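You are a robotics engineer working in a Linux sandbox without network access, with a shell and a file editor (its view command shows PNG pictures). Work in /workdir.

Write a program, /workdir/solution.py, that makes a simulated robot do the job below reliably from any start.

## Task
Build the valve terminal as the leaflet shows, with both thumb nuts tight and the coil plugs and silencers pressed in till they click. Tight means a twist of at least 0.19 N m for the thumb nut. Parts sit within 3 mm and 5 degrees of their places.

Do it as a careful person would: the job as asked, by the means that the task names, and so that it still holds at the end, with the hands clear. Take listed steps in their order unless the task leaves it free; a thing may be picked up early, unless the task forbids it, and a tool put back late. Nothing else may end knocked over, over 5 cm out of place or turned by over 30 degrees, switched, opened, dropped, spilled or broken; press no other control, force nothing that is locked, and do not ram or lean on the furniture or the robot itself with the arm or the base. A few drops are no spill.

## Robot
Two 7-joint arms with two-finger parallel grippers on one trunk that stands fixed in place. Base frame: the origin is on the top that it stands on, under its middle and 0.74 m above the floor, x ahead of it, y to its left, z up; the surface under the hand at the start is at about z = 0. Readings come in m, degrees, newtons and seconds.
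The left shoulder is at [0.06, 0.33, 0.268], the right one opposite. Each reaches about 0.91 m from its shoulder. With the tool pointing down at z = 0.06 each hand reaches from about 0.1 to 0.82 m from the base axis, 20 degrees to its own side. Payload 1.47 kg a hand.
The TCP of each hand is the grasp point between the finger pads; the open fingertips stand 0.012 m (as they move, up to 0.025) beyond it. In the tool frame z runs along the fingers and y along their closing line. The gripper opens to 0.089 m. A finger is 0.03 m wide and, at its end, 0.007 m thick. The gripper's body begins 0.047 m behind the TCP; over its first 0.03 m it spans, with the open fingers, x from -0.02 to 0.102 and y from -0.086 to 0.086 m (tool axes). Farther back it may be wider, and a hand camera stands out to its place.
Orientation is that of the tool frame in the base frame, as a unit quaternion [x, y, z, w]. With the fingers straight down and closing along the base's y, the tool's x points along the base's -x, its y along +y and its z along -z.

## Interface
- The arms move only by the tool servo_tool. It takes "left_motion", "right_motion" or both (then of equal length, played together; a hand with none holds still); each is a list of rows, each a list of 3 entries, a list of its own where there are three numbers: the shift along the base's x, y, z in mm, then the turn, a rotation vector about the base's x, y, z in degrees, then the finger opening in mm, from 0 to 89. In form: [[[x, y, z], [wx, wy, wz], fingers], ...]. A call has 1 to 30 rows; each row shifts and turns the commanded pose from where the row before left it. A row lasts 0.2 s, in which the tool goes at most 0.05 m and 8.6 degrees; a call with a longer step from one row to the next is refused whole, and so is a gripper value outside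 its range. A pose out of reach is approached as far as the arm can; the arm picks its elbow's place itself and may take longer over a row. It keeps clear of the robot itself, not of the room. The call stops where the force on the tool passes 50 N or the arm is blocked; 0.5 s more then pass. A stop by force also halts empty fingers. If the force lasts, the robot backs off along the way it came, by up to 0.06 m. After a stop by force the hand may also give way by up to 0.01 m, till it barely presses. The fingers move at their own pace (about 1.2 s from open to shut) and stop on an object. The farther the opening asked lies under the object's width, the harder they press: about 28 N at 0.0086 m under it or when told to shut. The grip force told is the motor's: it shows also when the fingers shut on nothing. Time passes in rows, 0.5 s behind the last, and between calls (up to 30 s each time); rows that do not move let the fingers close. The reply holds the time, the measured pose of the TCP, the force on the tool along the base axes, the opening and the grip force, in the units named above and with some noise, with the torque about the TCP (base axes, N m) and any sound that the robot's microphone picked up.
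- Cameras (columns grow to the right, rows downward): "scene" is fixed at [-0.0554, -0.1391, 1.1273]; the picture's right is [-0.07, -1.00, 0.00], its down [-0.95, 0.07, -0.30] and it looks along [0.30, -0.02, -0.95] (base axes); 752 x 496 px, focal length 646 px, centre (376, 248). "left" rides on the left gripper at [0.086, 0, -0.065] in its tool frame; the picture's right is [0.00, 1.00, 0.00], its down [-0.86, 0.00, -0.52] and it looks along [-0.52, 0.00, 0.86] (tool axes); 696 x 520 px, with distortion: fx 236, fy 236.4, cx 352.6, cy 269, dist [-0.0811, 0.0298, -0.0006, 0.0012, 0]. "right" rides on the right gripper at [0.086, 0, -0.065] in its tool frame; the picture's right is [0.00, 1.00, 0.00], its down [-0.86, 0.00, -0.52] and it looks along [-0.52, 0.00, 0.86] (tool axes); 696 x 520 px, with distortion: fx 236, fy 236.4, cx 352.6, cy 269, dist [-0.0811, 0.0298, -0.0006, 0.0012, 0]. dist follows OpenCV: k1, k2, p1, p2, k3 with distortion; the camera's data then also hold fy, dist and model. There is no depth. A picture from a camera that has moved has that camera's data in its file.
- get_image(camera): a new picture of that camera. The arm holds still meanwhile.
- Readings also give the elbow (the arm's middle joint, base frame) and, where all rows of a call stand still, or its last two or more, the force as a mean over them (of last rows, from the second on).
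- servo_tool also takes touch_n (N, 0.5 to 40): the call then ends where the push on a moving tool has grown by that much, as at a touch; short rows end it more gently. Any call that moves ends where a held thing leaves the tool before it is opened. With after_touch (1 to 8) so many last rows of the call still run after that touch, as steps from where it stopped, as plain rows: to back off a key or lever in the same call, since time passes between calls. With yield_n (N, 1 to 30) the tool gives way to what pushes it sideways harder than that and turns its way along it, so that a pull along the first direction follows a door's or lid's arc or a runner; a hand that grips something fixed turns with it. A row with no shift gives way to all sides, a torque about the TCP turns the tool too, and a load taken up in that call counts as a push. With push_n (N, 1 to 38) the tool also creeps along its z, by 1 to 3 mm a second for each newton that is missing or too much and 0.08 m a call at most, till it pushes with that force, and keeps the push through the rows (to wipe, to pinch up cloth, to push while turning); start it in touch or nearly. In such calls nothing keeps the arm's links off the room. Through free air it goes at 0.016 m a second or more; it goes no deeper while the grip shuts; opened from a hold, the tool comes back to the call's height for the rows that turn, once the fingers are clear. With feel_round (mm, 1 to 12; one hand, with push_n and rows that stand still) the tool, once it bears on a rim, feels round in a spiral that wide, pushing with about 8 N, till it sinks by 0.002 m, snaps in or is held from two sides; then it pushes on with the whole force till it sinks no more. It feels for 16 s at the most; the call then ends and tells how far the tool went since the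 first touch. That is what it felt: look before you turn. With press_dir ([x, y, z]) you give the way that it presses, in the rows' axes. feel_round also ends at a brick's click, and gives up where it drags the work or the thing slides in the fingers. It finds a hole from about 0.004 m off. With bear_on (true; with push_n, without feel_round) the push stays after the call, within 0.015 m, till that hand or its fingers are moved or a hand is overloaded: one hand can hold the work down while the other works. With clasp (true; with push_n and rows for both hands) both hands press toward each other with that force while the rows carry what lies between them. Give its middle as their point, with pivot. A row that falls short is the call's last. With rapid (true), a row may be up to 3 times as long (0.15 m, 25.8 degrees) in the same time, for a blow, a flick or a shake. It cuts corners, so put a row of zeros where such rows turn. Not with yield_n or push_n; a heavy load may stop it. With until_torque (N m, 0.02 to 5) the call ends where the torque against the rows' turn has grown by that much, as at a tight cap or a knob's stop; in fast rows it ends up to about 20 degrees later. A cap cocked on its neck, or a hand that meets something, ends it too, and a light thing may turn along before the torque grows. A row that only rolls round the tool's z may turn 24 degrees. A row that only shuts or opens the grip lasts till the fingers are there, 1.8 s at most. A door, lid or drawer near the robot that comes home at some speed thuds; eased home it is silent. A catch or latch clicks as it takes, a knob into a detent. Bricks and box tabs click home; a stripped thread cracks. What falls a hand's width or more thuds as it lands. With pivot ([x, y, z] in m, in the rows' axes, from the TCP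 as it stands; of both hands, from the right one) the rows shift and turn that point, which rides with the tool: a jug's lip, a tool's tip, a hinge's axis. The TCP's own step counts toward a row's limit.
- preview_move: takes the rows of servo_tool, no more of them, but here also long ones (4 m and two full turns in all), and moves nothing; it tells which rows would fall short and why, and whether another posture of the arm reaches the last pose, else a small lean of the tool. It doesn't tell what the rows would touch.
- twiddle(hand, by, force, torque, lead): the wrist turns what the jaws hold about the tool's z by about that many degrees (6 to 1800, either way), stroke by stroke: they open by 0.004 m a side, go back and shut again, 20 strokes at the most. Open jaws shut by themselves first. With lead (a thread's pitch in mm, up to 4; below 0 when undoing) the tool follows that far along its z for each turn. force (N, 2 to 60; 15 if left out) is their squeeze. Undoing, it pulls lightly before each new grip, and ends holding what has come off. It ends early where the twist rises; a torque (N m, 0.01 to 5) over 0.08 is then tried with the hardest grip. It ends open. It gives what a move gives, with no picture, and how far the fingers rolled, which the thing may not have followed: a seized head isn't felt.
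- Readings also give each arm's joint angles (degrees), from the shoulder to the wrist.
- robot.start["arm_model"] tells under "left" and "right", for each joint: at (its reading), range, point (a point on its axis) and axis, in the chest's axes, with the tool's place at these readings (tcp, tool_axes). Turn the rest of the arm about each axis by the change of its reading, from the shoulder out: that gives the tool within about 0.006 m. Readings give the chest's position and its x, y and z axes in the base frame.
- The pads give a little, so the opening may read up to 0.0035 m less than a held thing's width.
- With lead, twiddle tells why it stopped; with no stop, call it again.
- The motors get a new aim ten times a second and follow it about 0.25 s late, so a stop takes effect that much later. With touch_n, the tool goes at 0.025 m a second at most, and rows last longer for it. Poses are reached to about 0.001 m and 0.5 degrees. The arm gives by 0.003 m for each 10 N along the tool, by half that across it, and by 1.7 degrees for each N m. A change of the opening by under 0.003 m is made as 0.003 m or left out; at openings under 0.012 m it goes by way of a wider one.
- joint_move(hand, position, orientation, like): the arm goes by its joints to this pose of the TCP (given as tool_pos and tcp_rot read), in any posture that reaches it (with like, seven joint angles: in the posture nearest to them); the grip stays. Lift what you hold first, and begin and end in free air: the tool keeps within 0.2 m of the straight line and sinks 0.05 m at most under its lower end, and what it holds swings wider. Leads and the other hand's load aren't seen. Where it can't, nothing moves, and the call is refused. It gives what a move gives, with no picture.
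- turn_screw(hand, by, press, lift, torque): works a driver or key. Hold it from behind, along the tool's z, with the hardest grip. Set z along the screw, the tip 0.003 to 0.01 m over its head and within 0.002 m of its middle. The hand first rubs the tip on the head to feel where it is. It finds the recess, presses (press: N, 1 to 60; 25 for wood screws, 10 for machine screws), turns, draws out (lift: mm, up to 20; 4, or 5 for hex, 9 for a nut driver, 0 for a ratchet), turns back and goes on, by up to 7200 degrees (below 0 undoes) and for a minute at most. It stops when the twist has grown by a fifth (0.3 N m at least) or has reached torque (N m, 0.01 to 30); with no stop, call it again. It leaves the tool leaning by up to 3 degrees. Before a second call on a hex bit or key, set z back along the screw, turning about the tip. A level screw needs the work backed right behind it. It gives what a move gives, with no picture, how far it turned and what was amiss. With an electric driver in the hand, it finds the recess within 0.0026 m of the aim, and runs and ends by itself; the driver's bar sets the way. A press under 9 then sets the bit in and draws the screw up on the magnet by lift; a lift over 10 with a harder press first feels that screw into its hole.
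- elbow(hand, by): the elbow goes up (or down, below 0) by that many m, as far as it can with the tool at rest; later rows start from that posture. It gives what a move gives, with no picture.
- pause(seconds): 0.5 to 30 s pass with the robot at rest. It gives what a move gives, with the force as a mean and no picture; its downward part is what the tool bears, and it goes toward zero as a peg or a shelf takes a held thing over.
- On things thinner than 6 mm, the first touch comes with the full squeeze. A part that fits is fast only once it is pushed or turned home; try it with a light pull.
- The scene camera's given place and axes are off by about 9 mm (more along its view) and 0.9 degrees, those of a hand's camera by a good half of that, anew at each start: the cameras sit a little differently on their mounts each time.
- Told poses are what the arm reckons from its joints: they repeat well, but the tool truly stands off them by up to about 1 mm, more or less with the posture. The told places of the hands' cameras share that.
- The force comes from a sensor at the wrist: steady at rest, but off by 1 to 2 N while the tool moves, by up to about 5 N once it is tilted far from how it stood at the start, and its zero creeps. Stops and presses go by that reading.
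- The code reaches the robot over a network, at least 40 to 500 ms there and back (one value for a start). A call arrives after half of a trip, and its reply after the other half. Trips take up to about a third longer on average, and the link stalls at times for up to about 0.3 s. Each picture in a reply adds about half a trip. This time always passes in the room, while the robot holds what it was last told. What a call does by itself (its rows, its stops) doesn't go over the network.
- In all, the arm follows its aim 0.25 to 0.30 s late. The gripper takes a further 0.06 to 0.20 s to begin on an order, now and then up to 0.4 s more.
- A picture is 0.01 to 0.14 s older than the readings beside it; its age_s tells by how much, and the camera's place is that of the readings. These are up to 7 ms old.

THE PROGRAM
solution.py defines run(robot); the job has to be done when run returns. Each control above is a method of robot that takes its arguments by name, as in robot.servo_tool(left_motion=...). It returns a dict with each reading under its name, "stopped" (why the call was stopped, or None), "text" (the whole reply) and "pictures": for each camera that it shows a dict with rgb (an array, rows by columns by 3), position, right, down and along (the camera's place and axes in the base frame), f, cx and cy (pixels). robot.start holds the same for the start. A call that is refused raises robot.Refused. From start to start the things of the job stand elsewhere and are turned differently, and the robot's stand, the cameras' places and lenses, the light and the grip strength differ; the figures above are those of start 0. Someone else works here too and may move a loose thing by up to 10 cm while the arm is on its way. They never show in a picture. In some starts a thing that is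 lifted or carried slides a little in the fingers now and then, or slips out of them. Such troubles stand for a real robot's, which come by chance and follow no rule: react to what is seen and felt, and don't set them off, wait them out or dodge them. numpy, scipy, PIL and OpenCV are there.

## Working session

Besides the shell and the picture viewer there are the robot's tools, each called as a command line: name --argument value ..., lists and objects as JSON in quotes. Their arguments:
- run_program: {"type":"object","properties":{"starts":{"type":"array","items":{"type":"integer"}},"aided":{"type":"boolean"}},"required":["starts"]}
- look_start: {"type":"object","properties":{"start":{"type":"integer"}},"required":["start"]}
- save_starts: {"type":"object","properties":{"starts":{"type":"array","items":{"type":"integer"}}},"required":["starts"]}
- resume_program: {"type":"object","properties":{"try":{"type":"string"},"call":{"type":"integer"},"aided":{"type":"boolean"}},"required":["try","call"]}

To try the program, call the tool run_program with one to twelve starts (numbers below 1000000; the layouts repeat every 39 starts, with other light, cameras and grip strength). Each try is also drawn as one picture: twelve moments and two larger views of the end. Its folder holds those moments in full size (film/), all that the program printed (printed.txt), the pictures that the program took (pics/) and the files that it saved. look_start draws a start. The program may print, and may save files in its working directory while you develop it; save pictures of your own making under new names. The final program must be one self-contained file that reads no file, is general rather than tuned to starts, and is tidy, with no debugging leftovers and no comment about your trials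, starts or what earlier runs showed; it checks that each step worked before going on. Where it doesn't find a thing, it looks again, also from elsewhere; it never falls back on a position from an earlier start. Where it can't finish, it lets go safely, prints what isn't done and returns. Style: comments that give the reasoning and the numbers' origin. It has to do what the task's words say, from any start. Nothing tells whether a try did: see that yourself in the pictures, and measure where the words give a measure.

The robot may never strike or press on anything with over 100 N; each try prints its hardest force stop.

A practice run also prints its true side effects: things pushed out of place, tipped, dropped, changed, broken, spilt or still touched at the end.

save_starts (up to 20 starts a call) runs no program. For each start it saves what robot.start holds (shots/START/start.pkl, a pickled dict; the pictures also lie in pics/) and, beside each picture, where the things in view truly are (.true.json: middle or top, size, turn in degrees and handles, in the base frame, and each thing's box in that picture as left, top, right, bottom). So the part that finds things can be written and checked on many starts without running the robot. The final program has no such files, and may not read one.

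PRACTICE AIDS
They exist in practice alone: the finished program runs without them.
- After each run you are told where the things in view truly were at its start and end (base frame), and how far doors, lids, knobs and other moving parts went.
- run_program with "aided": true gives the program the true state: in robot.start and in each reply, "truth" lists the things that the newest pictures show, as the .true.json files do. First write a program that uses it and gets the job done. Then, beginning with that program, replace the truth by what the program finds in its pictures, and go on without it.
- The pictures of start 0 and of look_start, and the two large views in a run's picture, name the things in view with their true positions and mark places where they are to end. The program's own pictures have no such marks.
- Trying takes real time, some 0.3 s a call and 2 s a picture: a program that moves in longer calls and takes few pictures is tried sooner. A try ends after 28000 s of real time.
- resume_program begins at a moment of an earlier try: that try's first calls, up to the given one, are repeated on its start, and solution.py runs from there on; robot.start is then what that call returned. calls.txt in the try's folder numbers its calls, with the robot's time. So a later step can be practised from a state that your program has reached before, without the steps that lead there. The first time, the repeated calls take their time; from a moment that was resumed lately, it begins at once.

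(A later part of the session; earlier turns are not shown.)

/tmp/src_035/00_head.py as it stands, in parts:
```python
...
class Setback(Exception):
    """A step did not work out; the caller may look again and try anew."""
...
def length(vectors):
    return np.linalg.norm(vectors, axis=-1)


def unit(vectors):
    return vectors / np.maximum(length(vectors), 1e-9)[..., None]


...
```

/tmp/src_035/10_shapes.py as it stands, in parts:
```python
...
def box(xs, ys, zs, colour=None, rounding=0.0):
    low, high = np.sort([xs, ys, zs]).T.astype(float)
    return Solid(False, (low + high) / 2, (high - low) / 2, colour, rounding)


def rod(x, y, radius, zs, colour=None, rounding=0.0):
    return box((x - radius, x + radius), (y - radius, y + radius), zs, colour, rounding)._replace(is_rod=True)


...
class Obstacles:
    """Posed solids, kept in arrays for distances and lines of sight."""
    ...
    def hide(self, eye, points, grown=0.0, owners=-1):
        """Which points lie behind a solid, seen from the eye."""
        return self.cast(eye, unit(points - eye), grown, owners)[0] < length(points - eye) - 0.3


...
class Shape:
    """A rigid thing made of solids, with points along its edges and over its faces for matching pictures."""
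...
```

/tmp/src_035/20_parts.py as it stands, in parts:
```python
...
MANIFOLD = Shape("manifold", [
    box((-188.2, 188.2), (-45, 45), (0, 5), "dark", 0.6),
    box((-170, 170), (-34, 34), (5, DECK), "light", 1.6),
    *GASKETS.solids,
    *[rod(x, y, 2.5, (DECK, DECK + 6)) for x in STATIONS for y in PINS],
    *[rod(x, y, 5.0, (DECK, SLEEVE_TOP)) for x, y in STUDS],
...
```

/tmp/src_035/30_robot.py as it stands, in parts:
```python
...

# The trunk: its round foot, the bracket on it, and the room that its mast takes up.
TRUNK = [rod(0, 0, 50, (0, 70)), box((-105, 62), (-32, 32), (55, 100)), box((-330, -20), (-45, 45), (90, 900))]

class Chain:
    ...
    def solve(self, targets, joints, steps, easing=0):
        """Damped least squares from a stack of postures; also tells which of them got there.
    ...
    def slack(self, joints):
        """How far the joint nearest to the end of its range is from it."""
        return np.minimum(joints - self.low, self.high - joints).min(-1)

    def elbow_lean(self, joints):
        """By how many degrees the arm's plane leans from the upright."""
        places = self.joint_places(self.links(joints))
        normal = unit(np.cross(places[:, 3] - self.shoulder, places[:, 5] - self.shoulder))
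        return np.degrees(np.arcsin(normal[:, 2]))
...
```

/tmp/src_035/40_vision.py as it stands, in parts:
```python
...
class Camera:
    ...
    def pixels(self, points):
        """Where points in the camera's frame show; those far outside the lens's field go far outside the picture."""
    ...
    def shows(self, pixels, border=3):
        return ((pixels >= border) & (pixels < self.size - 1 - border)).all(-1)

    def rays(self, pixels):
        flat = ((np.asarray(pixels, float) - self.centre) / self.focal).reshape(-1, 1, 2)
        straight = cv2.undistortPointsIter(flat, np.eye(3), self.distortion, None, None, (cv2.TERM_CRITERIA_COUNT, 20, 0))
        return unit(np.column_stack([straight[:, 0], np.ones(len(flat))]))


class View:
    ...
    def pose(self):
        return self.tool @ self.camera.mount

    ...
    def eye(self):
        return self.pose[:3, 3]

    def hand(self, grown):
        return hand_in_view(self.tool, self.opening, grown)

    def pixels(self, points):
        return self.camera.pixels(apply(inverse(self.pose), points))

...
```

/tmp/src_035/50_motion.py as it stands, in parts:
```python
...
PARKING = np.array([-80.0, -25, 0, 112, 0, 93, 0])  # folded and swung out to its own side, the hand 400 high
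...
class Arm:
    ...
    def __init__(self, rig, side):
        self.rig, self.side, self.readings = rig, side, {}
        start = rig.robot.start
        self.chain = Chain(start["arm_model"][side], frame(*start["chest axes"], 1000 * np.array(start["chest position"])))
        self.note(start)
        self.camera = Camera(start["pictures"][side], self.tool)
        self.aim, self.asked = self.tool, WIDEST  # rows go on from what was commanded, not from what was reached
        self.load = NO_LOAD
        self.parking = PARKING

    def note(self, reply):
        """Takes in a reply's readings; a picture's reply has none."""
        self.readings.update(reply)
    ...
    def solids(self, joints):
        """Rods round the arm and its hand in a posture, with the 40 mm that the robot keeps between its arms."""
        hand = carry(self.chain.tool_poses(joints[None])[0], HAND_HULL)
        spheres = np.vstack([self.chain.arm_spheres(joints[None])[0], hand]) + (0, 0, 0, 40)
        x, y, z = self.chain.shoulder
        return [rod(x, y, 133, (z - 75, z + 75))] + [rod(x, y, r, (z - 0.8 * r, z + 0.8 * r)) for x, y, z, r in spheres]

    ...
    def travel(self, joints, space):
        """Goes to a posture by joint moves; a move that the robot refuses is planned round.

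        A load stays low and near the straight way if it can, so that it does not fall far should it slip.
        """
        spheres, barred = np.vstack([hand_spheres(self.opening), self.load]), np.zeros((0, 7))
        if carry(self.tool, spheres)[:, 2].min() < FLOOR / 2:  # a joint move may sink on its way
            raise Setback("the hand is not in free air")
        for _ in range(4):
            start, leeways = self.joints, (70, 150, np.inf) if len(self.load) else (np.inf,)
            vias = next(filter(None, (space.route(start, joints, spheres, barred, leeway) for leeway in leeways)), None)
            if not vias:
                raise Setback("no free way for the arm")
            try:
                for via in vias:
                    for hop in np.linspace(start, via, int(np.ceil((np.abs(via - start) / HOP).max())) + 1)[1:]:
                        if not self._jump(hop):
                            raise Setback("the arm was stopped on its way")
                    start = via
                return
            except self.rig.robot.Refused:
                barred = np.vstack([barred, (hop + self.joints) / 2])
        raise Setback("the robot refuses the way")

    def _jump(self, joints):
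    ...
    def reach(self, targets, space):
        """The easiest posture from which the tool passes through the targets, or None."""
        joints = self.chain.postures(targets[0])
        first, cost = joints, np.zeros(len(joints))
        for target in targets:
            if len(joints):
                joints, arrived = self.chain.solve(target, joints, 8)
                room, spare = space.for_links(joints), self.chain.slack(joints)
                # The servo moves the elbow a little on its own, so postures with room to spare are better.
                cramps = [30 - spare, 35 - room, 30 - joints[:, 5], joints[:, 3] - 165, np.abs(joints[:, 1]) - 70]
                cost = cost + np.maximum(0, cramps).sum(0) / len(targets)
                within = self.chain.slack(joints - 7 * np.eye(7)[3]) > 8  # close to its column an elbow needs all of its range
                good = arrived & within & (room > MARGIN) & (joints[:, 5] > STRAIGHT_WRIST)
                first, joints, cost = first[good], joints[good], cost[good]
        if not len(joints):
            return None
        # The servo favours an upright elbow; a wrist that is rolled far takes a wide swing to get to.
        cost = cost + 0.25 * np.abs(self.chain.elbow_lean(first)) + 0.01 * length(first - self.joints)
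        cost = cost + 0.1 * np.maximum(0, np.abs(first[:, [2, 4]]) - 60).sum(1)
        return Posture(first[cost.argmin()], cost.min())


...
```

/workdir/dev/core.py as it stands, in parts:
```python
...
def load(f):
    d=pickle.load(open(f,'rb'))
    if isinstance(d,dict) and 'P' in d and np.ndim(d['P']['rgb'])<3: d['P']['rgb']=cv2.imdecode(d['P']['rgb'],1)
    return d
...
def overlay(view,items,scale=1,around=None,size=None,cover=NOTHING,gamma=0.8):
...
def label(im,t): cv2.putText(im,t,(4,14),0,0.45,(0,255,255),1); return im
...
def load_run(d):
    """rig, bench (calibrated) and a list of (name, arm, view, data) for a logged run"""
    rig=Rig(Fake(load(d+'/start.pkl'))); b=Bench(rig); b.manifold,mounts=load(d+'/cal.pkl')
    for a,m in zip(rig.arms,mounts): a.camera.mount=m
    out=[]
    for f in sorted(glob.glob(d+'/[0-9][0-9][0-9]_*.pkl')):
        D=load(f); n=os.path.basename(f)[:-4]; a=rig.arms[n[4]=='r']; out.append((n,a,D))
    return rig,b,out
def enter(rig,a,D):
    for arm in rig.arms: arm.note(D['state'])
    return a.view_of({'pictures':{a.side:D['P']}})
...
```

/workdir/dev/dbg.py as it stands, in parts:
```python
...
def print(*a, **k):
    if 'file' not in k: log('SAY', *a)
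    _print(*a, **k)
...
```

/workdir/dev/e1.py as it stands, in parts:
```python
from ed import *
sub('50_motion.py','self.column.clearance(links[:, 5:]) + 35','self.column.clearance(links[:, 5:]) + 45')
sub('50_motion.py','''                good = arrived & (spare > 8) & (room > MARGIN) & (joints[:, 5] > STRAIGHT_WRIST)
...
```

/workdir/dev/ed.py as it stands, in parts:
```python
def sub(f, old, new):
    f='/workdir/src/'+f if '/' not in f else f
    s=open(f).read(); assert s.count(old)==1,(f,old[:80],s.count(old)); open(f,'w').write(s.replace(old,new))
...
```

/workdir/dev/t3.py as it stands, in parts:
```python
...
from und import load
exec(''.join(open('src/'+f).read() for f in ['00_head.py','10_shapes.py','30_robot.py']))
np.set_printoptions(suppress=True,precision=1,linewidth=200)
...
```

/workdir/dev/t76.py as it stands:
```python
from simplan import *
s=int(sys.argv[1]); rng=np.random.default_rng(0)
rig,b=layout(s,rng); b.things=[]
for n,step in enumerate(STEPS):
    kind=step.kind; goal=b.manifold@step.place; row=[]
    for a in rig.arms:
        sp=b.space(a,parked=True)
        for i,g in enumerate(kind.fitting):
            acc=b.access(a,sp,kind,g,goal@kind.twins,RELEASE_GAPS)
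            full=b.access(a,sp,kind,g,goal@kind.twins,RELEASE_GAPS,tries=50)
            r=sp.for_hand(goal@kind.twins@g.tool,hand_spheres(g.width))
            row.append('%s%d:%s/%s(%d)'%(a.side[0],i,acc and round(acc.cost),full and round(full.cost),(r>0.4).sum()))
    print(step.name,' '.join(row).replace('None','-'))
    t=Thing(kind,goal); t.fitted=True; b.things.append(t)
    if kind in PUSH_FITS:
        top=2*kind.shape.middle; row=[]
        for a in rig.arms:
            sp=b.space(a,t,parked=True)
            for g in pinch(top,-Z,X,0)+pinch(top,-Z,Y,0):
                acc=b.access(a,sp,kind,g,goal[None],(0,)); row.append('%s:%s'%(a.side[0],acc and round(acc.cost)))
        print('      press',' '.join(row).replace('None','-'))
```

```bash
cd /workdir; grep -H "passed its limit" runs/0[23]*/log.txt | cut -c6-330; cd dev; export OMP_NUM_THREADS=1; cat > e3.py <<'EOF'
from ed import *
sub('30_robot.py','''        """How far the joint nearest to the end of its range is from it."""
        return np.minimum(joints - self.low, self.high - joints).min(-1)
''','''        """How far the joint nearest to the end of its range is from it.

        With the upper arm rolled one way, the robot stops the folding forearm sooner, short of the shoulder's housing.
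        """
        to_housing = 192.5 - 28 * np.sin(np.radians(joints[:, 2])) - joints[:, 3]
        return np.minimum(np.minimum(joints - self.low, self.high - joints).min(-1), to_housing)
''')
sub('50_motion.py','''        self.parking = PARKING

''','''        self.parking = PARKING
        self.shunned = np.zeros((0, 7))  # postures that the robot would not go to

''')
sub('50_motion.py','''        raise Setback("the robot refuses the way")
''','''        self.shunned = np.vstack([self.shunned, joints])
        raise Setback("the robot refuses the way")
''')
sub('50_motion.py','''        cost = cost + 0.1 * np.maximum(0, np.abs(first[:, [2, 4]]) - 60).sum(1)
''','''        cost = cost + 0.1 * np.maximum(0, np.abs(first[:, [2, 4]]) - 60).sum(1)
        cost = cost + 50 * (length((first[:, None] - self.shunned)[..., :6]) < 20).sum(1)  # however the hand is rolled
''')
EOF
python e3.py; grep -n "slack" ../src/*.py; python t76.py 27 | grep -i nut; (timeout 500 python simplan.py - "[34]" 0 v > /tmp/a.txt &); timeout 500 python simplan.py - "[30]" 0 v; sleep 20; cat /tmp/a.txt
```

```text
024_start3/log.txt:  #73 194s servo l {'push_n': 5} [140.2 -66.7  39.3] F [0.  0.4 2.4] w 0.0 T [-0.04 -0.04  0.05] q [ 22  19  39 141  58  41 -51] dR  stopped in row 11 (left hand): the force on the tool passed its limit  {'stops so far': '1, the hardest at 50 N'} 
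025_start15/log.txt:  #76 172s joint r  [ 376.4 -189.1  231.6] F [-0.5 -5.   5.2] w 77.2 T [ 0.49 -0.13 -0.07] q [ 13 -26   9 142   6  62  73] dR  stopped (right hand): the force on the tool passed its limit at 51 N ( {'stops so far': '1, the hardest at 51 N'} dq 5.9
025_start2/log.txt:  #1314 2598s joint l  [550.5 -38.8 277. ] F [0.7 0.6 0.7] w 88.8 T [-0.05  0.   -0.04] q [ 36  29   2  70  -1  82 -85] dR  stopped (left hand): the force on the tool passed its limit at 50 N (t {'stops so far': '1, the hardest at 50 N'} dq 16.0
025_start4/log.txt:  #1367 2619s joint r  [ 604.3 -359.   257. ] F [-3.3  0.  14.8] w 83.1 T [ 0.2  -0.04  0.  ] q [ -44   17   51   98  -23   70 -147] dR  stopped (right hand): the force on the tool passed its limit at 50 N ( {'stops so far': '1, the hardest at 50 N'} dq 21.1
027_start57/log.txt:  #45 118s servo l {'touch_n': 15} [404.4  95.5  42.1] F [-0.3  0.3  1. ] w 0.0 T [ 0.01 -0.03  0.  ] q [ 33  10   1 140   0  30   5] dR  stopped in row 12 (left hand): the force on the tool passed its limit  {'stops so far': '1, the hardest at 50 N'} 
028_start44/log.txt:  #568 1457s joint r  [ 176.3 -419.3   48.6] F [ 0.5 -1.8  0.6] w 18.0 T [ 0.09  0.01 -0.2 ] q [ 39  29 -47 145   1  78 143] dR  stopped (right hand): the force on the tool passed its limit at 60 N ( {'stops so far': '1, the hardest at 60 N'} dq 8.3
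030_start124/log.txt:  #264 634s servo l  [287.4  85.7  83.8] F [ 0.2 -0.6 -0.5] w 27.9 T [0.09 0.03 0.  ] q [ 43 -11   4 155   1  36  47] dR [0.2 0.2 0.3] stopped in row 3 (left hand): the force on the tool passed its limit a {'stops so far': '1, the hardest at 50 N'} 
035_start37/log.txt:  #587 1503s servo l {'push_n': 22, 'yield_n': 2} [317.9  97.3 133.8] F [0.1 0.5 0. ] w 0.0 T [-0.07  0.02  0.01] q [ 41 -16   1 150   0  45 -48] dR [-0.1 -0.2  0.1] stopped in row 8 (left hand): the force on the tool passed its limit a {'heard': 'snap', 'stops so far': '1, the hardest at 50 N'} 
../src/30_robot.py:123:        cramped = joints[np.abs(self.slack(joints)) < 25]
../src/30_robot.py:127:        return joints[self.slack(joints) > 0]
../src/30_robot.py:129:    def slack(self, joints):
../src/40_vision.py:142:        slack = 0.6 + 0.25 * view.scale(apply(pose, shape.middle))  # grain, and what the shape is off by
../src/40_vision.py:143:        hits += list(match.weights * (np.abs(match.misses) < slack))
../src/50_motion.py:115:            postures = postures[(chain.slack(postures) > 3) & (postures[:, 5] > STRAIGHT_WRIST)
../src/50_motion.py:240:                room, spare = space.for_links(joints), self.chain.slack(joints)
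../src/50_motion.py:244:                within = self.chain.slack(joints - 7 * np.eye(7)[3]) > 8  # close to its column an elbow needs all of its range
left thumb nut l0:52/52(24) r0:-/-(3)
right thumb nut l0:4/4(24) r0:1/1(24)
30 early [('clamp bar', 'put')] 11s
30 30 white valve in station 1 rest 0 [278.   1.  30.] [-231.  -22.   30.] True ['l 0+2+2'] 0.9s
30 30 blue valve in station 2 rest 0 [190.  55.  30.] [-285. -110.   30.] True ['l 0+1+16'] 1.7s
30 30 white valve in station 3 rest 0 [278.   1.  30.] [-231.  -22.   30.] True ['l 12+2+17'] 0.7s
30 30 blue valve in station 5 rest 0 [190.  55.  30.] [-285. -110.   30.] True ['l 0+11+19'] 0.6s
30 30 blanking block in station 4 rest 0 [258. 256.  15.] [-486.  -41.   15.] True ['r> 0+7+2', 'l 0+5+25'] 3.7s
30 30 clamp bar rest 0 [399. 171.   5.] [-400.  100.    5.] True ['l 0+3+17'] 0.8s
30 30 left thumb nut rest 0 [  39. -531.    9.] [ 301. -262.    9.] True ['r 0+1+7'] 1.1s
30 30 right thumb nut rest 0 [  39. -531.    9.] [ 301. -262.    9.] True ['r 0+59+29'] 3.9s
30 30 coil plug in station 1 rest 0 [ 384. -107.    9.] [-122.   84.    9.] True ['r 3+2+11'] 2.3s
30 30 coil plug in station 2 rest 0 [ 384. -107.    9.] [-122.   84.    9.] True ['r> 19+0+2', 'r 3+4+12'] 4.6s
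30 30 coil plug in station 3 rest 0 [ 210. -484.    9.] [254. -91.   9.] True ['r> 19+6+2', 'r 3+4+11'] 3.5s
30 30 coil plug in station 5 rest 0 [ 344. -736.    9.] [507.  42.   9.] True ['r> 12+1+2', 'r 0+10+6'] 3.1s
30 30 left silencer rest 0 [  62. -442.    8.] [ 212. -239.    8.] True ['r 0+12+1'] 2.0s
30 30 right silencer rest 0 [  62. -442.    8.] [ 212. -239.    8.] True ['r> 19+24+8', 'r 3+6+15'] 5.6s
n 14 fail 0 moves Counter({1: 9, 2: 5}) flipped 0 noroute 0 time 2.5 max 5.6
leeways Counter({70: 19}) height pct [155.38 179.28 183.81 184.25] len [397.52 628.65 728.82 811.44] time [0.18 0.5  0.82 0.83]
34 34 white valve in station 1 rest 0 [333. 397.  30.] [-147. -145.   30.] True ['l 0+2+7'] 0.6s
34 34 blue valve in station 2 rest 0 [468. 230.  30.] [-124.   68.   30.] True ['l 0+1+25'] 1.3s
34 34 white valve in station 3 rest 0 [333. 397.  30.] [-147. -145.   30.] True ['l 12+16+28'] 3.0s
34 34 blue valve in station 5 rest 0 [468. 230.  30.] [-124.   68.   30.] True ['r 0+27+1'] 0.6s
34 34 blanking block in station 4 rest 0 [571. 477.  15.] [-372.  -34.   15.] True ['l 0+1+33'] 0.7s
34 34 clamp bar rest 0 [258. 243.   5.] [ 15. -89.   5.] True ['r 0+18+22'] 1.0s
34 34 left thumb nut rest 0 [421. 114.   9.] [ -9. 117.   9.] True ['l 0+2+1'] 1.1s
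34 34 right thumb nut rest 0 [139. 234.   9.] [ 106. -167.    9.] True ['l> 20+16+7', 'r 0+3+1'] 7.0s
34 34 coil plug in station 1 rest 0 [97. 44.  9.] [270. -62.   9.] True ['r> 25+43+2', 'r 3+18+12'] 4.9s
34 34 coil plug in station 2 rest 0 [ 38. 120.   9.] [ 258. -158.    9.] True ['r> 19+10+18', 'l 3+4+11'] 6.8s
34 34 coil plug in station 3 rest 0 [ 354. -151.    9.] [226. 257.   9.] True ['l> 19+10+1', 'l 3+3+11'] 5.1s
34 34 coil plug in station 5 rest 0 [-34. 105.   9.] [ 319. -198.    9.] True ['drag l [-14.  69.   0.] lean 0 c60', 'l> 12+78+2', 'r 3+7+11'] 20.5s
34 34 left silencer rest 0 [  51. -105.    8.] [408.  11.   8.] True ['l> 12+27+3', 'r 3+9+2'] 7.1s
n 13 fail 0 moves Counter({1: 7, 2: 5, 3: 1}) flipped 0 noroute 0 time 4.6 max 20.5
leeways Counter({70: 18, inf: 1}) height pct [145.14 170.16 269.93 378.81] len [ 244.77  446.11 1186.02 2030.5 ] time [0.15 0.45 4.49 9.19]
coil plug inf 379 2031 9s [-101.   82. -124.  175.   55.   84.  -20.] [   3.    3.   54.  138.   -4.   41. -120.]
```

```bash
cd /workdir/dev; export OMP_NUM_THREADS=1; sed -n 40,70p core.py; cat > t87.py <<'EOF'
from core import *
rig,b,V=load_run('/workdir/runs/035_start34')
sh=Shape('t',TRUNK,spacing=6); c=[]
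for name,arm,view,d in V:
    p=np.array([-60.,0,40]); px=view.pixels(p[None])
    if view.shows(px,60)[0] and length(view.eye-p)<520: c.append((length(view.eye-p),name,view))
print([(round(x[0]),x[1],x[2].eye.round()) for x in c])
c=sorted(c,key=lambda x:x[0]); sel=[]
for x in c:
    if all(length(x[2].eye-y[2].eye)>90 for y in sel): sel.append(x)
ims=[label(overlay(v,[(sh,np.eye(4))],scale=2,around=np.array([-60.,0,60]),size=(300,240),gamma=0.6),n+str(v.eye.round())) for _,n,v in sel[:6]]
cv2.imwrite('/workdir/v/trunk.png',np.vstack([np.hstack((ims+[ims[0]*0]*6)[k:k+2]) for k in (0,2,4)]))
EOF
python t87.py
```

```text
    """rig, bench (calibrated) and a list of (name, arm, view, data) for a logged run"""
    rig=Rig(Fake(load(d+'/start.pkl'))); b=Bench(rig); b.manifold,mounts=load(d+'/cal.pkl')
    for a,m in zip(rig.arms,mounts): a.camera.mount=m
    out=[]
    for f in sorted(glob.glob(d+'/[0-9][0-9][0-9]_*.pkl')):
        D=load(f); n=os.path.basename(f)[:-4]; a=rig.arms[n[4]=='r']; out.append((n,a,D))
    return rig,b,out
def enter(rig,a,D):
    for arm in rig.arms: arm.note(D['state'])
    return a.view_of({'pictures':{a.side:D['P']}})
import inspect as _i
def diag_reconstruct():
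    """reconstruct() with its locals kept in DIAG"""
    s=open('/workdir/src/68_reading.py').read(); s=s[s.index('def reconstruct'):]
    k=s.rindex('    return thing if'); s=s[:k]+'    DIAG.clear(); DIAG.update(locals())\n'+s[k:]
    g=globals(); exec(s,g); return g['reconstruct']
DIAG={}Traceback (most recent call last):
  File "/workdir/dev/t87.py", line 3, in <module>
    sh=Shape('t',TRUNK,spacing=6); c=[]
  File "/workdir/src/10_shapes.py", line 162, in __init__
    self.edge_points, self.edge_sides = edges[:, :3], edges[:, 3:9].reshape(-1, 2, 3)
                                        ~~~~~^^^^^^^
IndexError: too many indices for array: array is 1-dimensional, but 2 were indexed
```

View /workdir/v/trunk.png

```text
The path /workdir/v/trunk.png does not exist. Please provide a valid path.
```

```bash
cd /workdir/dev; export OMP_NUM_THREADS=1; cat > t87.py <<'EOF'
from core import *
rig,b,V=load_run('/workdir/runs/035_start34')
sh=Shape('t',[s._replace(colour=MANIFOLD.solids[0].colour) for s in TRUNK],spacing=6); c=[]
for name,arm,D in V:
    view=enter(rig,arm,D)
    p=np.array([-60.,0,40]); px=view.pixels(p[None])
    if view.shows(px,60)[0] and length(view.eye-p)<520: c.append((length(view.eye-p),name,view))
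print([(round(x[0]),x[1],x[2].eye.round()) for x in c])
c=sorted(c,key=lambda x:x[0]); sel=[]
for x in c:
    if all(length(x[2].eye-y[2].eye)>90 for y in sel): sel.append(x)
ims=[label(overlay(v,[(sh,np.eye(4))],scale=2,around=np.array([-60.,0,60]),size=(300,240),gamma=0.6),n+str(v.eye.round())) for _,n,v in sel[:6]]
cv2.imwrite('/workdir/v/trunk.png',np.vstack([np.hstack((ims+[ims[0]*0]*6)[k:k+2]) for k in (0,2,4)]))
EOF
python t87.py
```

```text
[(491, '001_r', array([295., 256., 262.])), (357, '007_l', array([233., -49., 238.])), (368, '011_l', array([-309.,  187.,  237.])), (370, '052_l', array([170., 238., 206.])), (344, '053_l', array([170., 238., 131.])), (408, '054_l', array([313.,  -0., 206.])), (409, '055_l', array([314.,   1., 206.])), (423, '058_r', array([294., 173., 193.])), (421, '059_r', array([295., 172., 189.])), (416, '060_r', array([295., 171., 175.])), (429, '064_r', array([306., 159., 197.])), (423, '065_r', array([294., 172., 193.])), (423, '067_r', array([294., 172., 193.])), (277, '068_r', array([177.,  59., 172.])), (428, '070_r', array([345.,  39., 172.])), (426, '071_r', array([344.,  39., 167.])), (280, '077_r', array([115., 140., 208.])), (216, '078_r', array([ 75., 140., 134.])), (414, '079_r', array([318.,   5., 209.])), (413, '080_r', array([318.,   6., 206.])), (428, '088_l', array([ 323., -126.,  184.])), (435, '089_l', array([ 318., -108.,  225.])), (449, '091_l', array([346.,  64., 219.])), (171, '102_l', array([ 32.,  76., 163.])), (315, '104_l', array([-178.,  204.,  249.])), (232, '105_l', array([ 55., 105., 213.])), (293, '106_l', array([-184.,  195.,  220.])), (237, '107_r', array([-84., 172., 201.])), (262, '108_r', array([-61., 160., 248.])), (394, '109_l', array([-337.,  187.,  248.])), (336, '110_l', array([-77., 255., 259.])),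 (336, '111_l', array([-76., 255., 258.]))]
```

View /workdir/v/trunk.png

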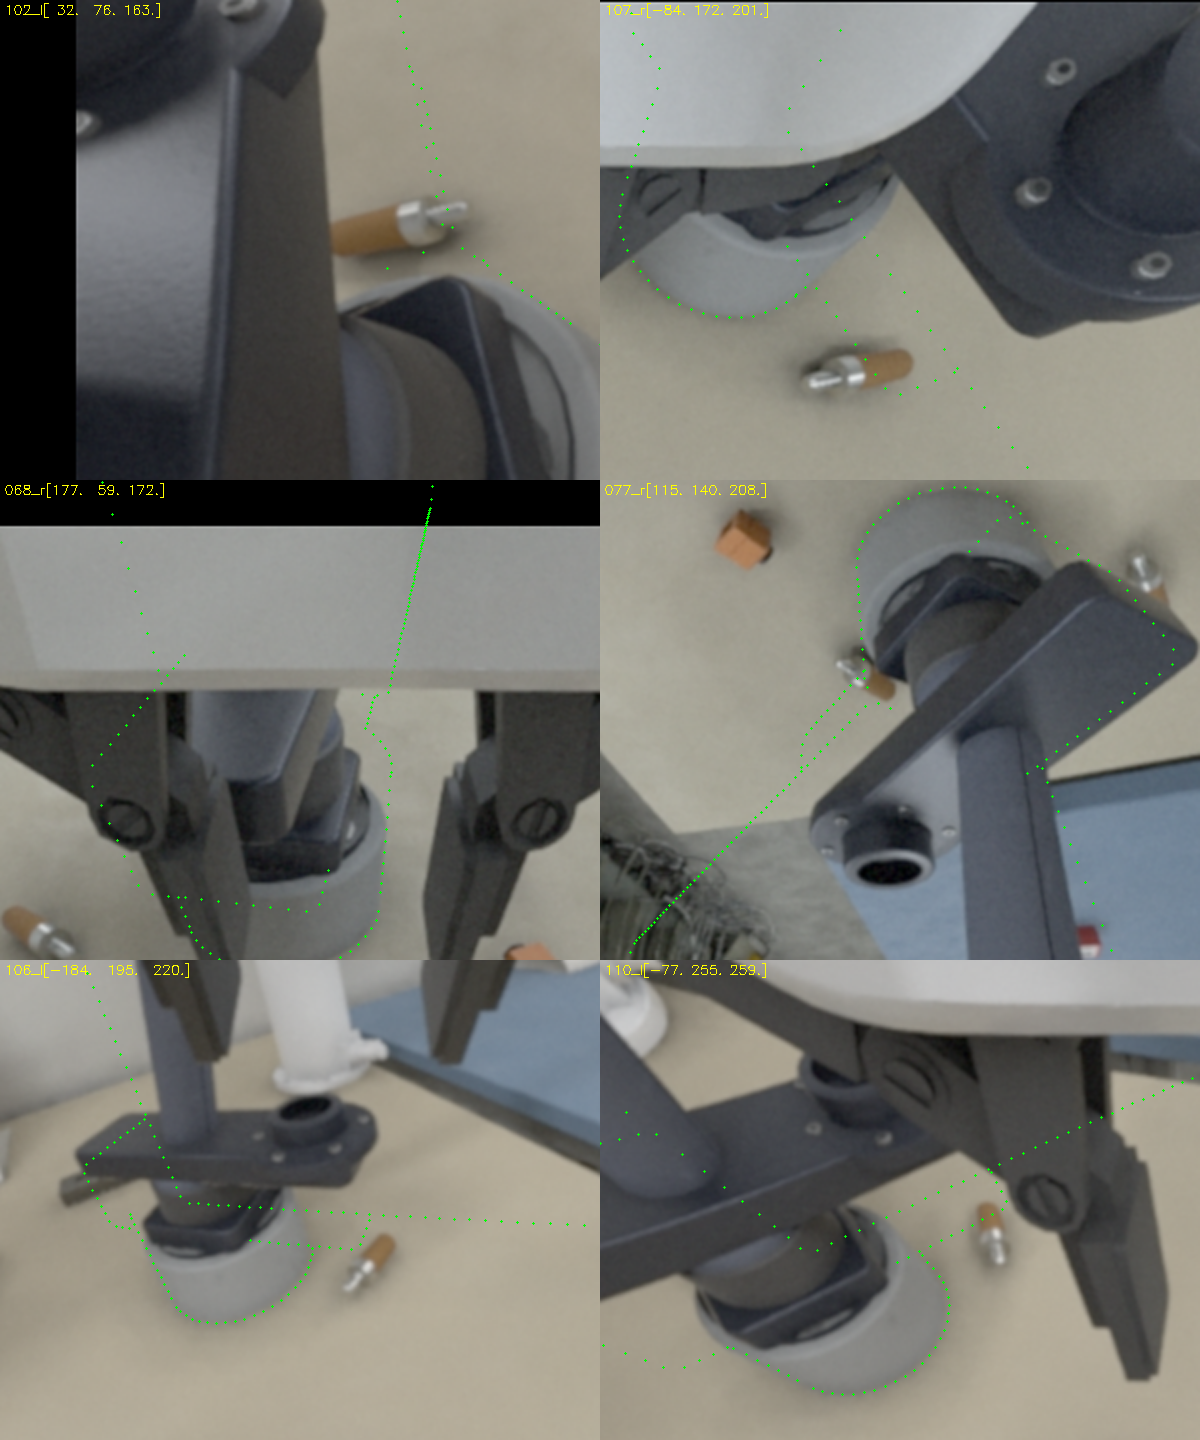

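```bash
cd /workdir/dev; export OMP_NUM_THREADS=1; cat > t88.py <<'EOF'
from core import *
rig,b,V=load_run('/workdir/runs/035_start34')
views={n:enter(rig,a,D) for n,a,D in V if n in ('077_r','106_l','110_l','109_l','104_l','011_l','007_l','001_r','052_l','108_r','105_l','091_l')}
if __name__=='__main__':
  ims=[]
  for n in ('077_r','106_l','104_l','007_l'):
    v=views[n]; c=v.pixels(np.array([[-30.,0,100]]))[0]; o=np.round(c-100).astype(int); s=3.2
    im=(255*(np.clip(v.rgb[:,:,::-1],0,255)/255)**0.55).astype(np.uint8)
    if n=='077_r': o=np.round(c-(125,125)).astype(int); s=640/250
    im=cv2.warpAffine(im,np.array([[s,0,-o[0]*s+(s-1)/2],[0,s,-o[1]*s+(s-1)/2]],float),(640,640),flags=cv2.INTER_CUBIC)
    print(n,o,s,v.eye.round()); ims.append(label(im,n))
  cv2.imwrite('/workdir/v/trunk.png',np.vstack([np.hstack(ims[:2]),np.hstack(ims[2:])]))
EOF
python t88.py; grep -n "def " ../src/40_vision.py
```

```text
077_r [168   0] 2.56 [115. 140. 208.]
106_l [303 157] 3.2 [-184.  195.  220.]
104_l [546 -64] 3.2 [-178.  204.  249.]
007_l [ 76 269] 3.2 [233. -49. 238.]
6:    def __init__(self, picture, tool):
17:    def told_pose(picture):
20:    def pixels(self, points):
30:    def shows(self, pixels, border=3):
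33:    def rays(self, pixels):
42:    def __init__(self, camera, picture, opening):
49:    def pose(self):
53:    def eye(self):
56:    def hand(self, grown):
59:    def pixels(self, points):
62:    def scale(self, point):
66:    def sample(self, image, pixels):
76:def match_edges(view, shape, pose, cover, reach):
106:def normal_equations(match, pivot, reach):
114:def stiffness(spread, axes=np.eye(4)):
120:def fit_pose(shape, pose, sights, prior, reaches=(4, 3, 2, 2, 1.5, 1.5), expected=None):
137:def support(shape, pose, sights):
147:def best_fit(view, shape, guesses, cover, prior):
```

View /workdir/v/trunk.png

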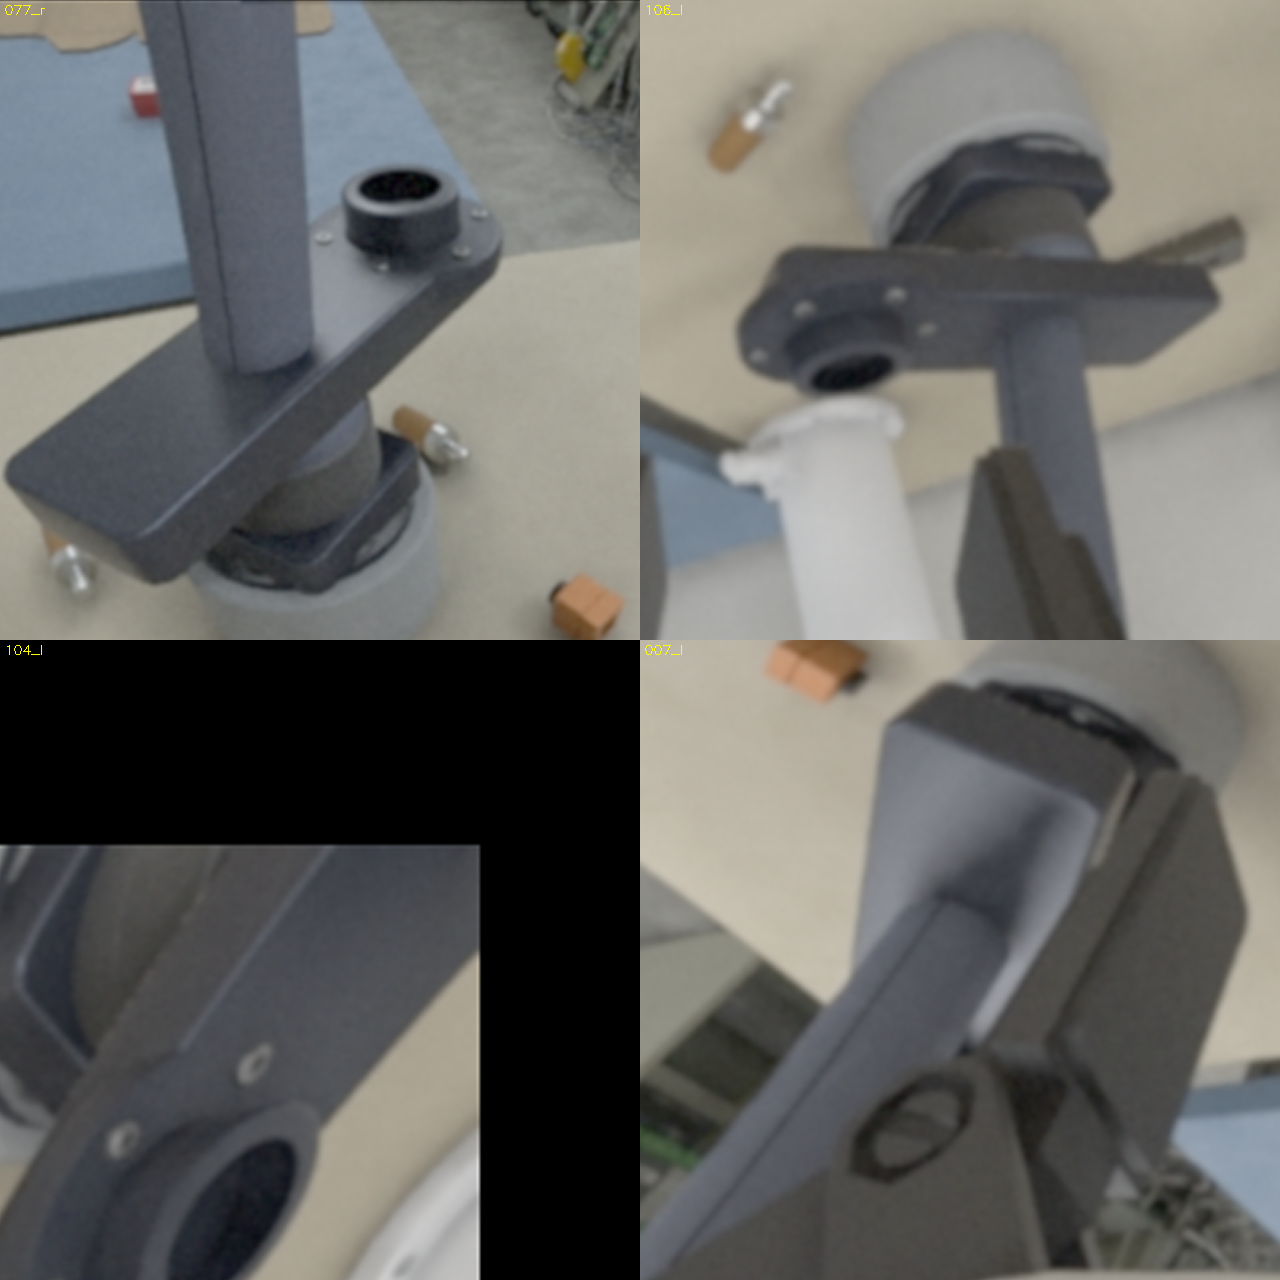

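```bash
cd /workdir/dev; export OMP_NUM_THREADS=1; cat > t89.py <<'EOF'
from t88 import *
O={'077_r':((168,0),2.56,(0,0)),'106_l':((303,157),3.2,(640,0)),'007_l':((76,269),3.2,(640,640)),'104_l':((546,-64),3.2,(0,640))}
def ray(n,u):
    o,s,t=O[n]; p=(np.array(u)-t-(s-1)/2)/s+o; v=views[n]
    return v.eye, unit(v.pose[:3,:3]@v.camera.rays(p[None])[0])
def tri(**k):
    A=np.zeros((3,3)); r=np.zeros(3); L=[ray(n[1:],u) for n,u in k.items()]
    for e,d in L: M=np.eye(3)-np.outer(d,d); A+=M; r+=M@e
    p=np.linalg.solve(A,r); return p.round(1),[round(float(length(np.cross(p-e,d))),1) for e,d in L]
print('top +x+y',tri(v077_r=(148,535),v106_l=(1215,297),v007_l=(890,727)))
print('top +x-y',tri(v077_r=(12,468),v106_l=(1140,362),v007_l=(1097,812)))
print('bot +x+y',tri(v077_r=(158,580),v106_l=(1205,270),v007_l=(942,685)))
print('socket',tri(v077_r=(400,184),v106_l=(850,373),v104_l=(235,1210)))
def at(n,u,k,val):
    e,d=ray(n,u); return (e+d*(val-e[k])/d[k]).round(1)
print('rear bottom corner',at('106_l',(785,250),1,30),at('106_l',(770,285),1,30),'flange end',at('106_l',(740,335),2,118),at('077_r',(503,235),2,118),at('077_r',(320,212),2,118))
# mast: planes through its centre line
def plane(n,u,w):
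    e,d=ray(n,u); _,d2=ray(n,w); N=unit(np.cross(d,d2)); return N,N@e
P=[plane('077_r',(256,330),(222,5)),plane('106_l',(1040,340),(1052,440)),plane('007_l',(965,950),(760,1170))]
for z in (120,200,300):
    A=np.array([p[0][:2] for p in P]); r=np.array([p[1]-p[0][2]*z for p in P]); print(z,np.linalg.lstsq(A,r,rcond=None)[0])
e,d=ray('077_r',(200,330)); _,d2=ray('077_r',(312,330)); print('dia',length(d-d2)*length(e-np.array([0,0,125])))
EOF
python t89.py; python - <<'EOF'
import pickle
for s in (0,5,15,25,34,30):
    d=pickle.load(open(f'/workdir/shots/{s}/start.pkl','rb')); print(s,d['pictures']['scene']['position'],d['chest position'])
EOF
```

```text
top +x+y (array([ 67.7,  25.9, 105.5]), [0.6, 0.8, 0.5])
top +x-y (array([ 69.6, -22.5, 107.3]), [0.6, 1.8, 1.9])
bot +x+y (array([71.7, 23.9, 91.7]), [0.5, 1.1, 0.7])
socket (array([-78.2,   1.9, 120.7]), [1.1, 1.9, 2.0])
rear bottom corner [-106.    30.    93.8] [-112.9   30.   106.2] flange end [-121.7   22.6  118. ] [-71.1  43.8 118. ] [-56.8 -16.1 118. ]
120 [-4.1  -0.27]
200 [-25.29   8.17]
300 [-51.76  18.71]
dia 29.91522821251638
0 [-0.0554 -0.1391  1.1273] [-0.0001, -0.0, 0.2679]
5 [-0.1309 -0.4595  1.4232] [0.0001, -0.0001, 0.2681]
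15 [-0.3085  0.084   0.9296] [-0.0001, 0.0001, 0.2681]
25 [-0.0191  0.9662  0.575 ] [-0.0001, 0.0003, 0.268]
34 [-0.0847  0.1206  1.0556] [-0.0001, 0.0001, 0.2679]
30 [ 0.0314 -1.2062  0.3795] [0.0001, -0.0, 0.2678]
```

```bash
cd /workdir/dev; export OMP_NUM_THREADS=1; cat > e4.py <<'EOF'
from ed import *
sub('30_robot.py','''# The trunk: its round foot, the bracket on it, and the room that its mast takes up.
TRUNK = [rod(0, 0, 50, (0, 70)), box((-105, 62), (-32, 32), (55, 100)), box((-330, -20), (-45, 45), (90, 900))]''',
'''# The trunk: its round foot and neck, the plate on them with a flange at its rear, and the room that its leaning mast takes up.
TRUNK = [rod(0, 0, 50, (0, 62)), rod(0, 0, 35, (62, 91)), box((-112, 72), (-28, 28), (91, 108)), rod(-78, 0, 40, (100, 122)),
         box((-75, 15), (-25, 25), (108, 260)), box((-330, -25), (-45, 45), (260, 900))]''')
EOF
python e4.py; cat > t87.py <<'EOF'
from core import *
sh=[Shape('t',[s._replace(colour=MANIFOLD.solids[0].colour)],spacing=5) for s in TRUNK]; ims=[]
for run,k in (('035_start34',4),('035_start300',2),('035_start33',1),('035_start38',1),('028_start54',2),('035_start36',2)):
  if not os.path.exists('/workdir/runs/'+run): continue
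  rig,b,V=load_run('/workdir/runs/'+run); c=[]
  for name,arm,D in V:
    view=enter(rig,arm,D); p=np.array([[-20.,0,60],[-40,0,220]]); px=view.pixels(p)
    if view.shows(px,30).all() and not Obstacles(view.hand(5)).hide(view.eye,p).any() and length(view.eye-p[0])<520: c.append((length(view.eye-p[0]),name,view))
  c=sorted(c,key=lambda x:x[0]); sel=[]
  for x in c:
    if all(length(x[2].eye-y[2].eye)>120 for y in sel): sel.append(x)
  ims+=[label(overlay(v,[(s,np.eye(4)) for s in sh],scale=1.3,around=np.array([-30.,0,120]),size=(320,320),gamma=0.6),run[-7:]+' '+n+str(v.eye.round())) for _,n,v in sel[:k]]
ims=(ims+[ims[0]*0]*9)[:9]
cv2.imwrite('/workdir/v/trunk.png',np.vstack([np.hstack(ims[k:k+3]) for k in (0,3,6)]))
EOF
python t87.py
```

```text
(no output)
```

View /workdir/v/trunk.png

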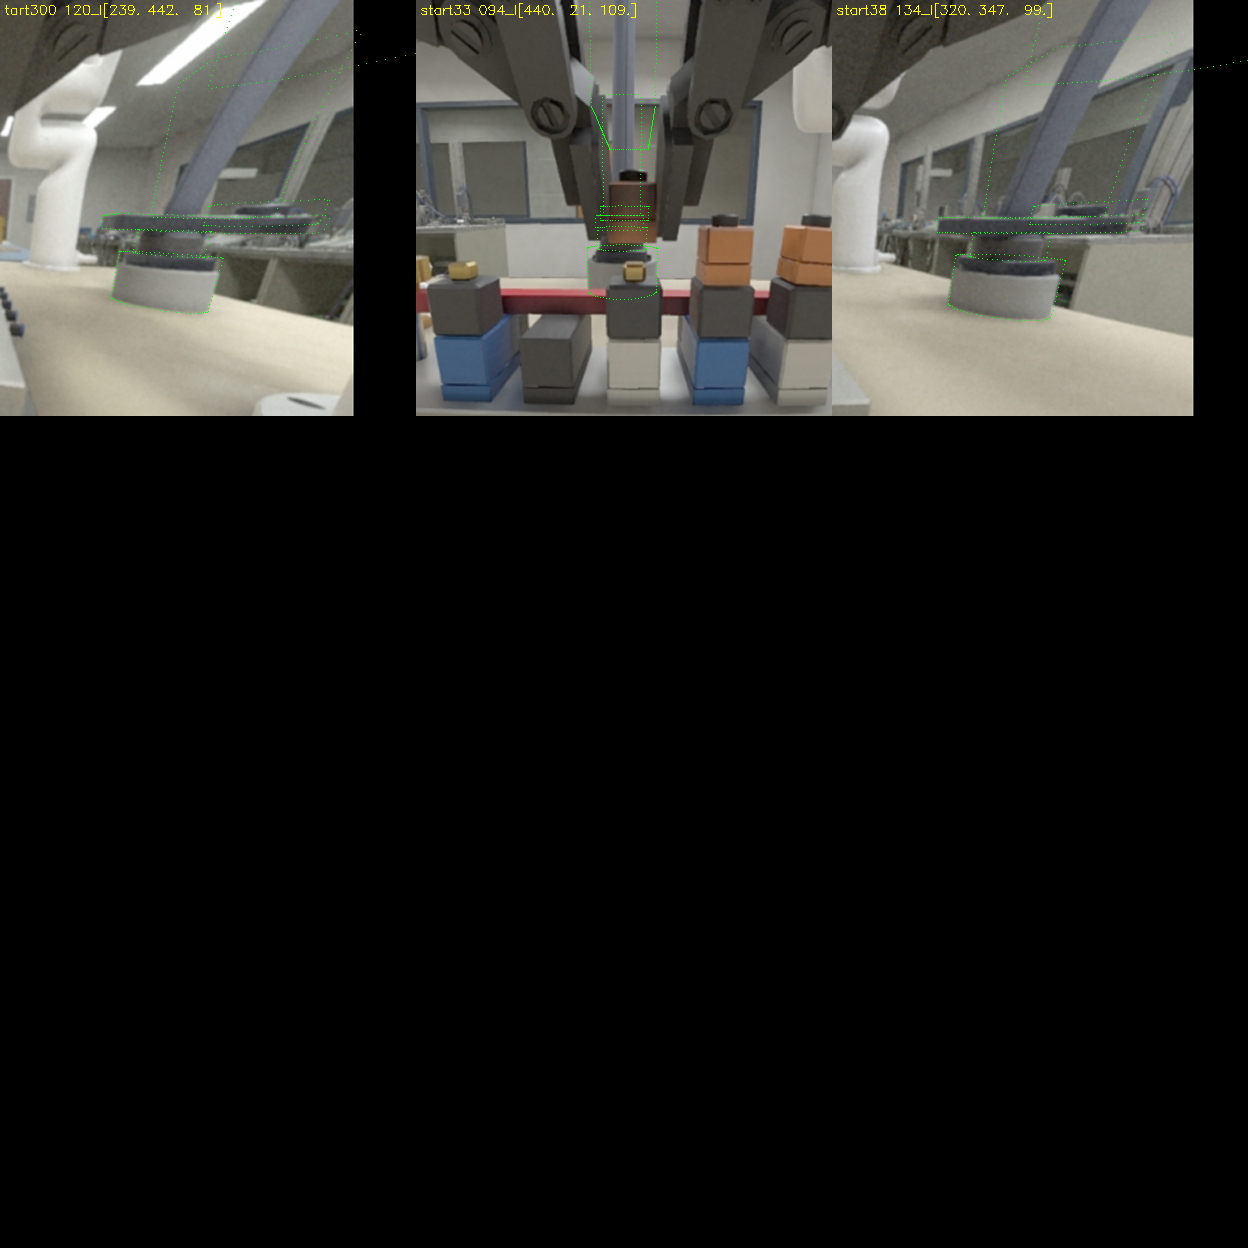

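```bash
cd /workdir; ls; ls src dev; wc -l src/*.py; ls runs | tail -5
```

```text
__pycache__
build.py
dev
lg.sh
log.txt
mont.py
pics
runs
shots
solution.py
src
start0
v
dev:
ba.py
ba1.pkl
ba2.py
cal1.pkl
cal1r.pkl
col.pkl
col1.py
colplot.py
colplot2.py
colstat.py
core.py
dbg.py
devlib.py
dims.py
dims2.py
dims3.py
dims4.py
e1.py
e2.py
e3.py
e4.py
ed.py
fm.py
leaf.py
leaf2.py
man.pkl
mech1.py
mech2.py
mech3.py
recal.py
rect.py
rows0.pkl
rows1.pkl
selfc.py
show.py
simplan.py
stress.py
t1.py
t10.py
t11.py
t12.py
t13.py
t14.py
t15.py
t16.py
t17.py
t18.py
t19.py
t2.py
t20.py
t21.py
t22.py
t23.py
t24.py
t25.py
t26.py
t27.py
t3.py
t30.py
t31.py
t32.py
t33.py
t34.py
t4.py
t40.py
t41.py
t42.py
t43.py
t44.py
t45.py
t46.py
t47.py
t48.py
t5.py
t50.py
t51.py
t52.py
t53.py
t54.py
t55.py
t6.py
t60.py
t61.py
t62.py
t63.py
t64.py
t65.py
t66.py
t67.py
t68.py
t69.py
t7.py
t70.py
t71.py
t72.py
t73.py
t74.py
t75.py
t76.py
t77.py
t78.py
t79.py
t8.py
t80.py
t81.py
t82.py
t83.py
t84.py
t85.py
t86.py
t87.py
t88.py
t89.py
t9.py
truthfit.py
und.py
x1.py
x2.py
x_probe.py
x_probe2.py
x_stuck.py
xlib.py

src:
00_head.py
10_shapes.py
20_parts.py
30_robot.py
40_vision.py
45_evidence.py
50_motion.py
55_grasps.py
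60_plans.py
65_manifold.py
68_reading.py
70_lookout.py
80_handling.py
90_job.py
    91 src/00_head.py
   200 src/10_shapes.py
    62 src/20_parts.py
   152 src/30_robot.py
   150 src/40_vision.py
   133 src/45_evidence.py
   272 src/50_motion.py
   112 src/55_grasps.py
   239 src/60_plans.py
    85 src/65_manifold.py
   158 src/68_reading.py
   265 src/70_lookout.py
   188 src/80_handling.py
   337 src/90_job.py
  2444 total
035_start35
035_start36
035_start37
035_start38
035_start64
```

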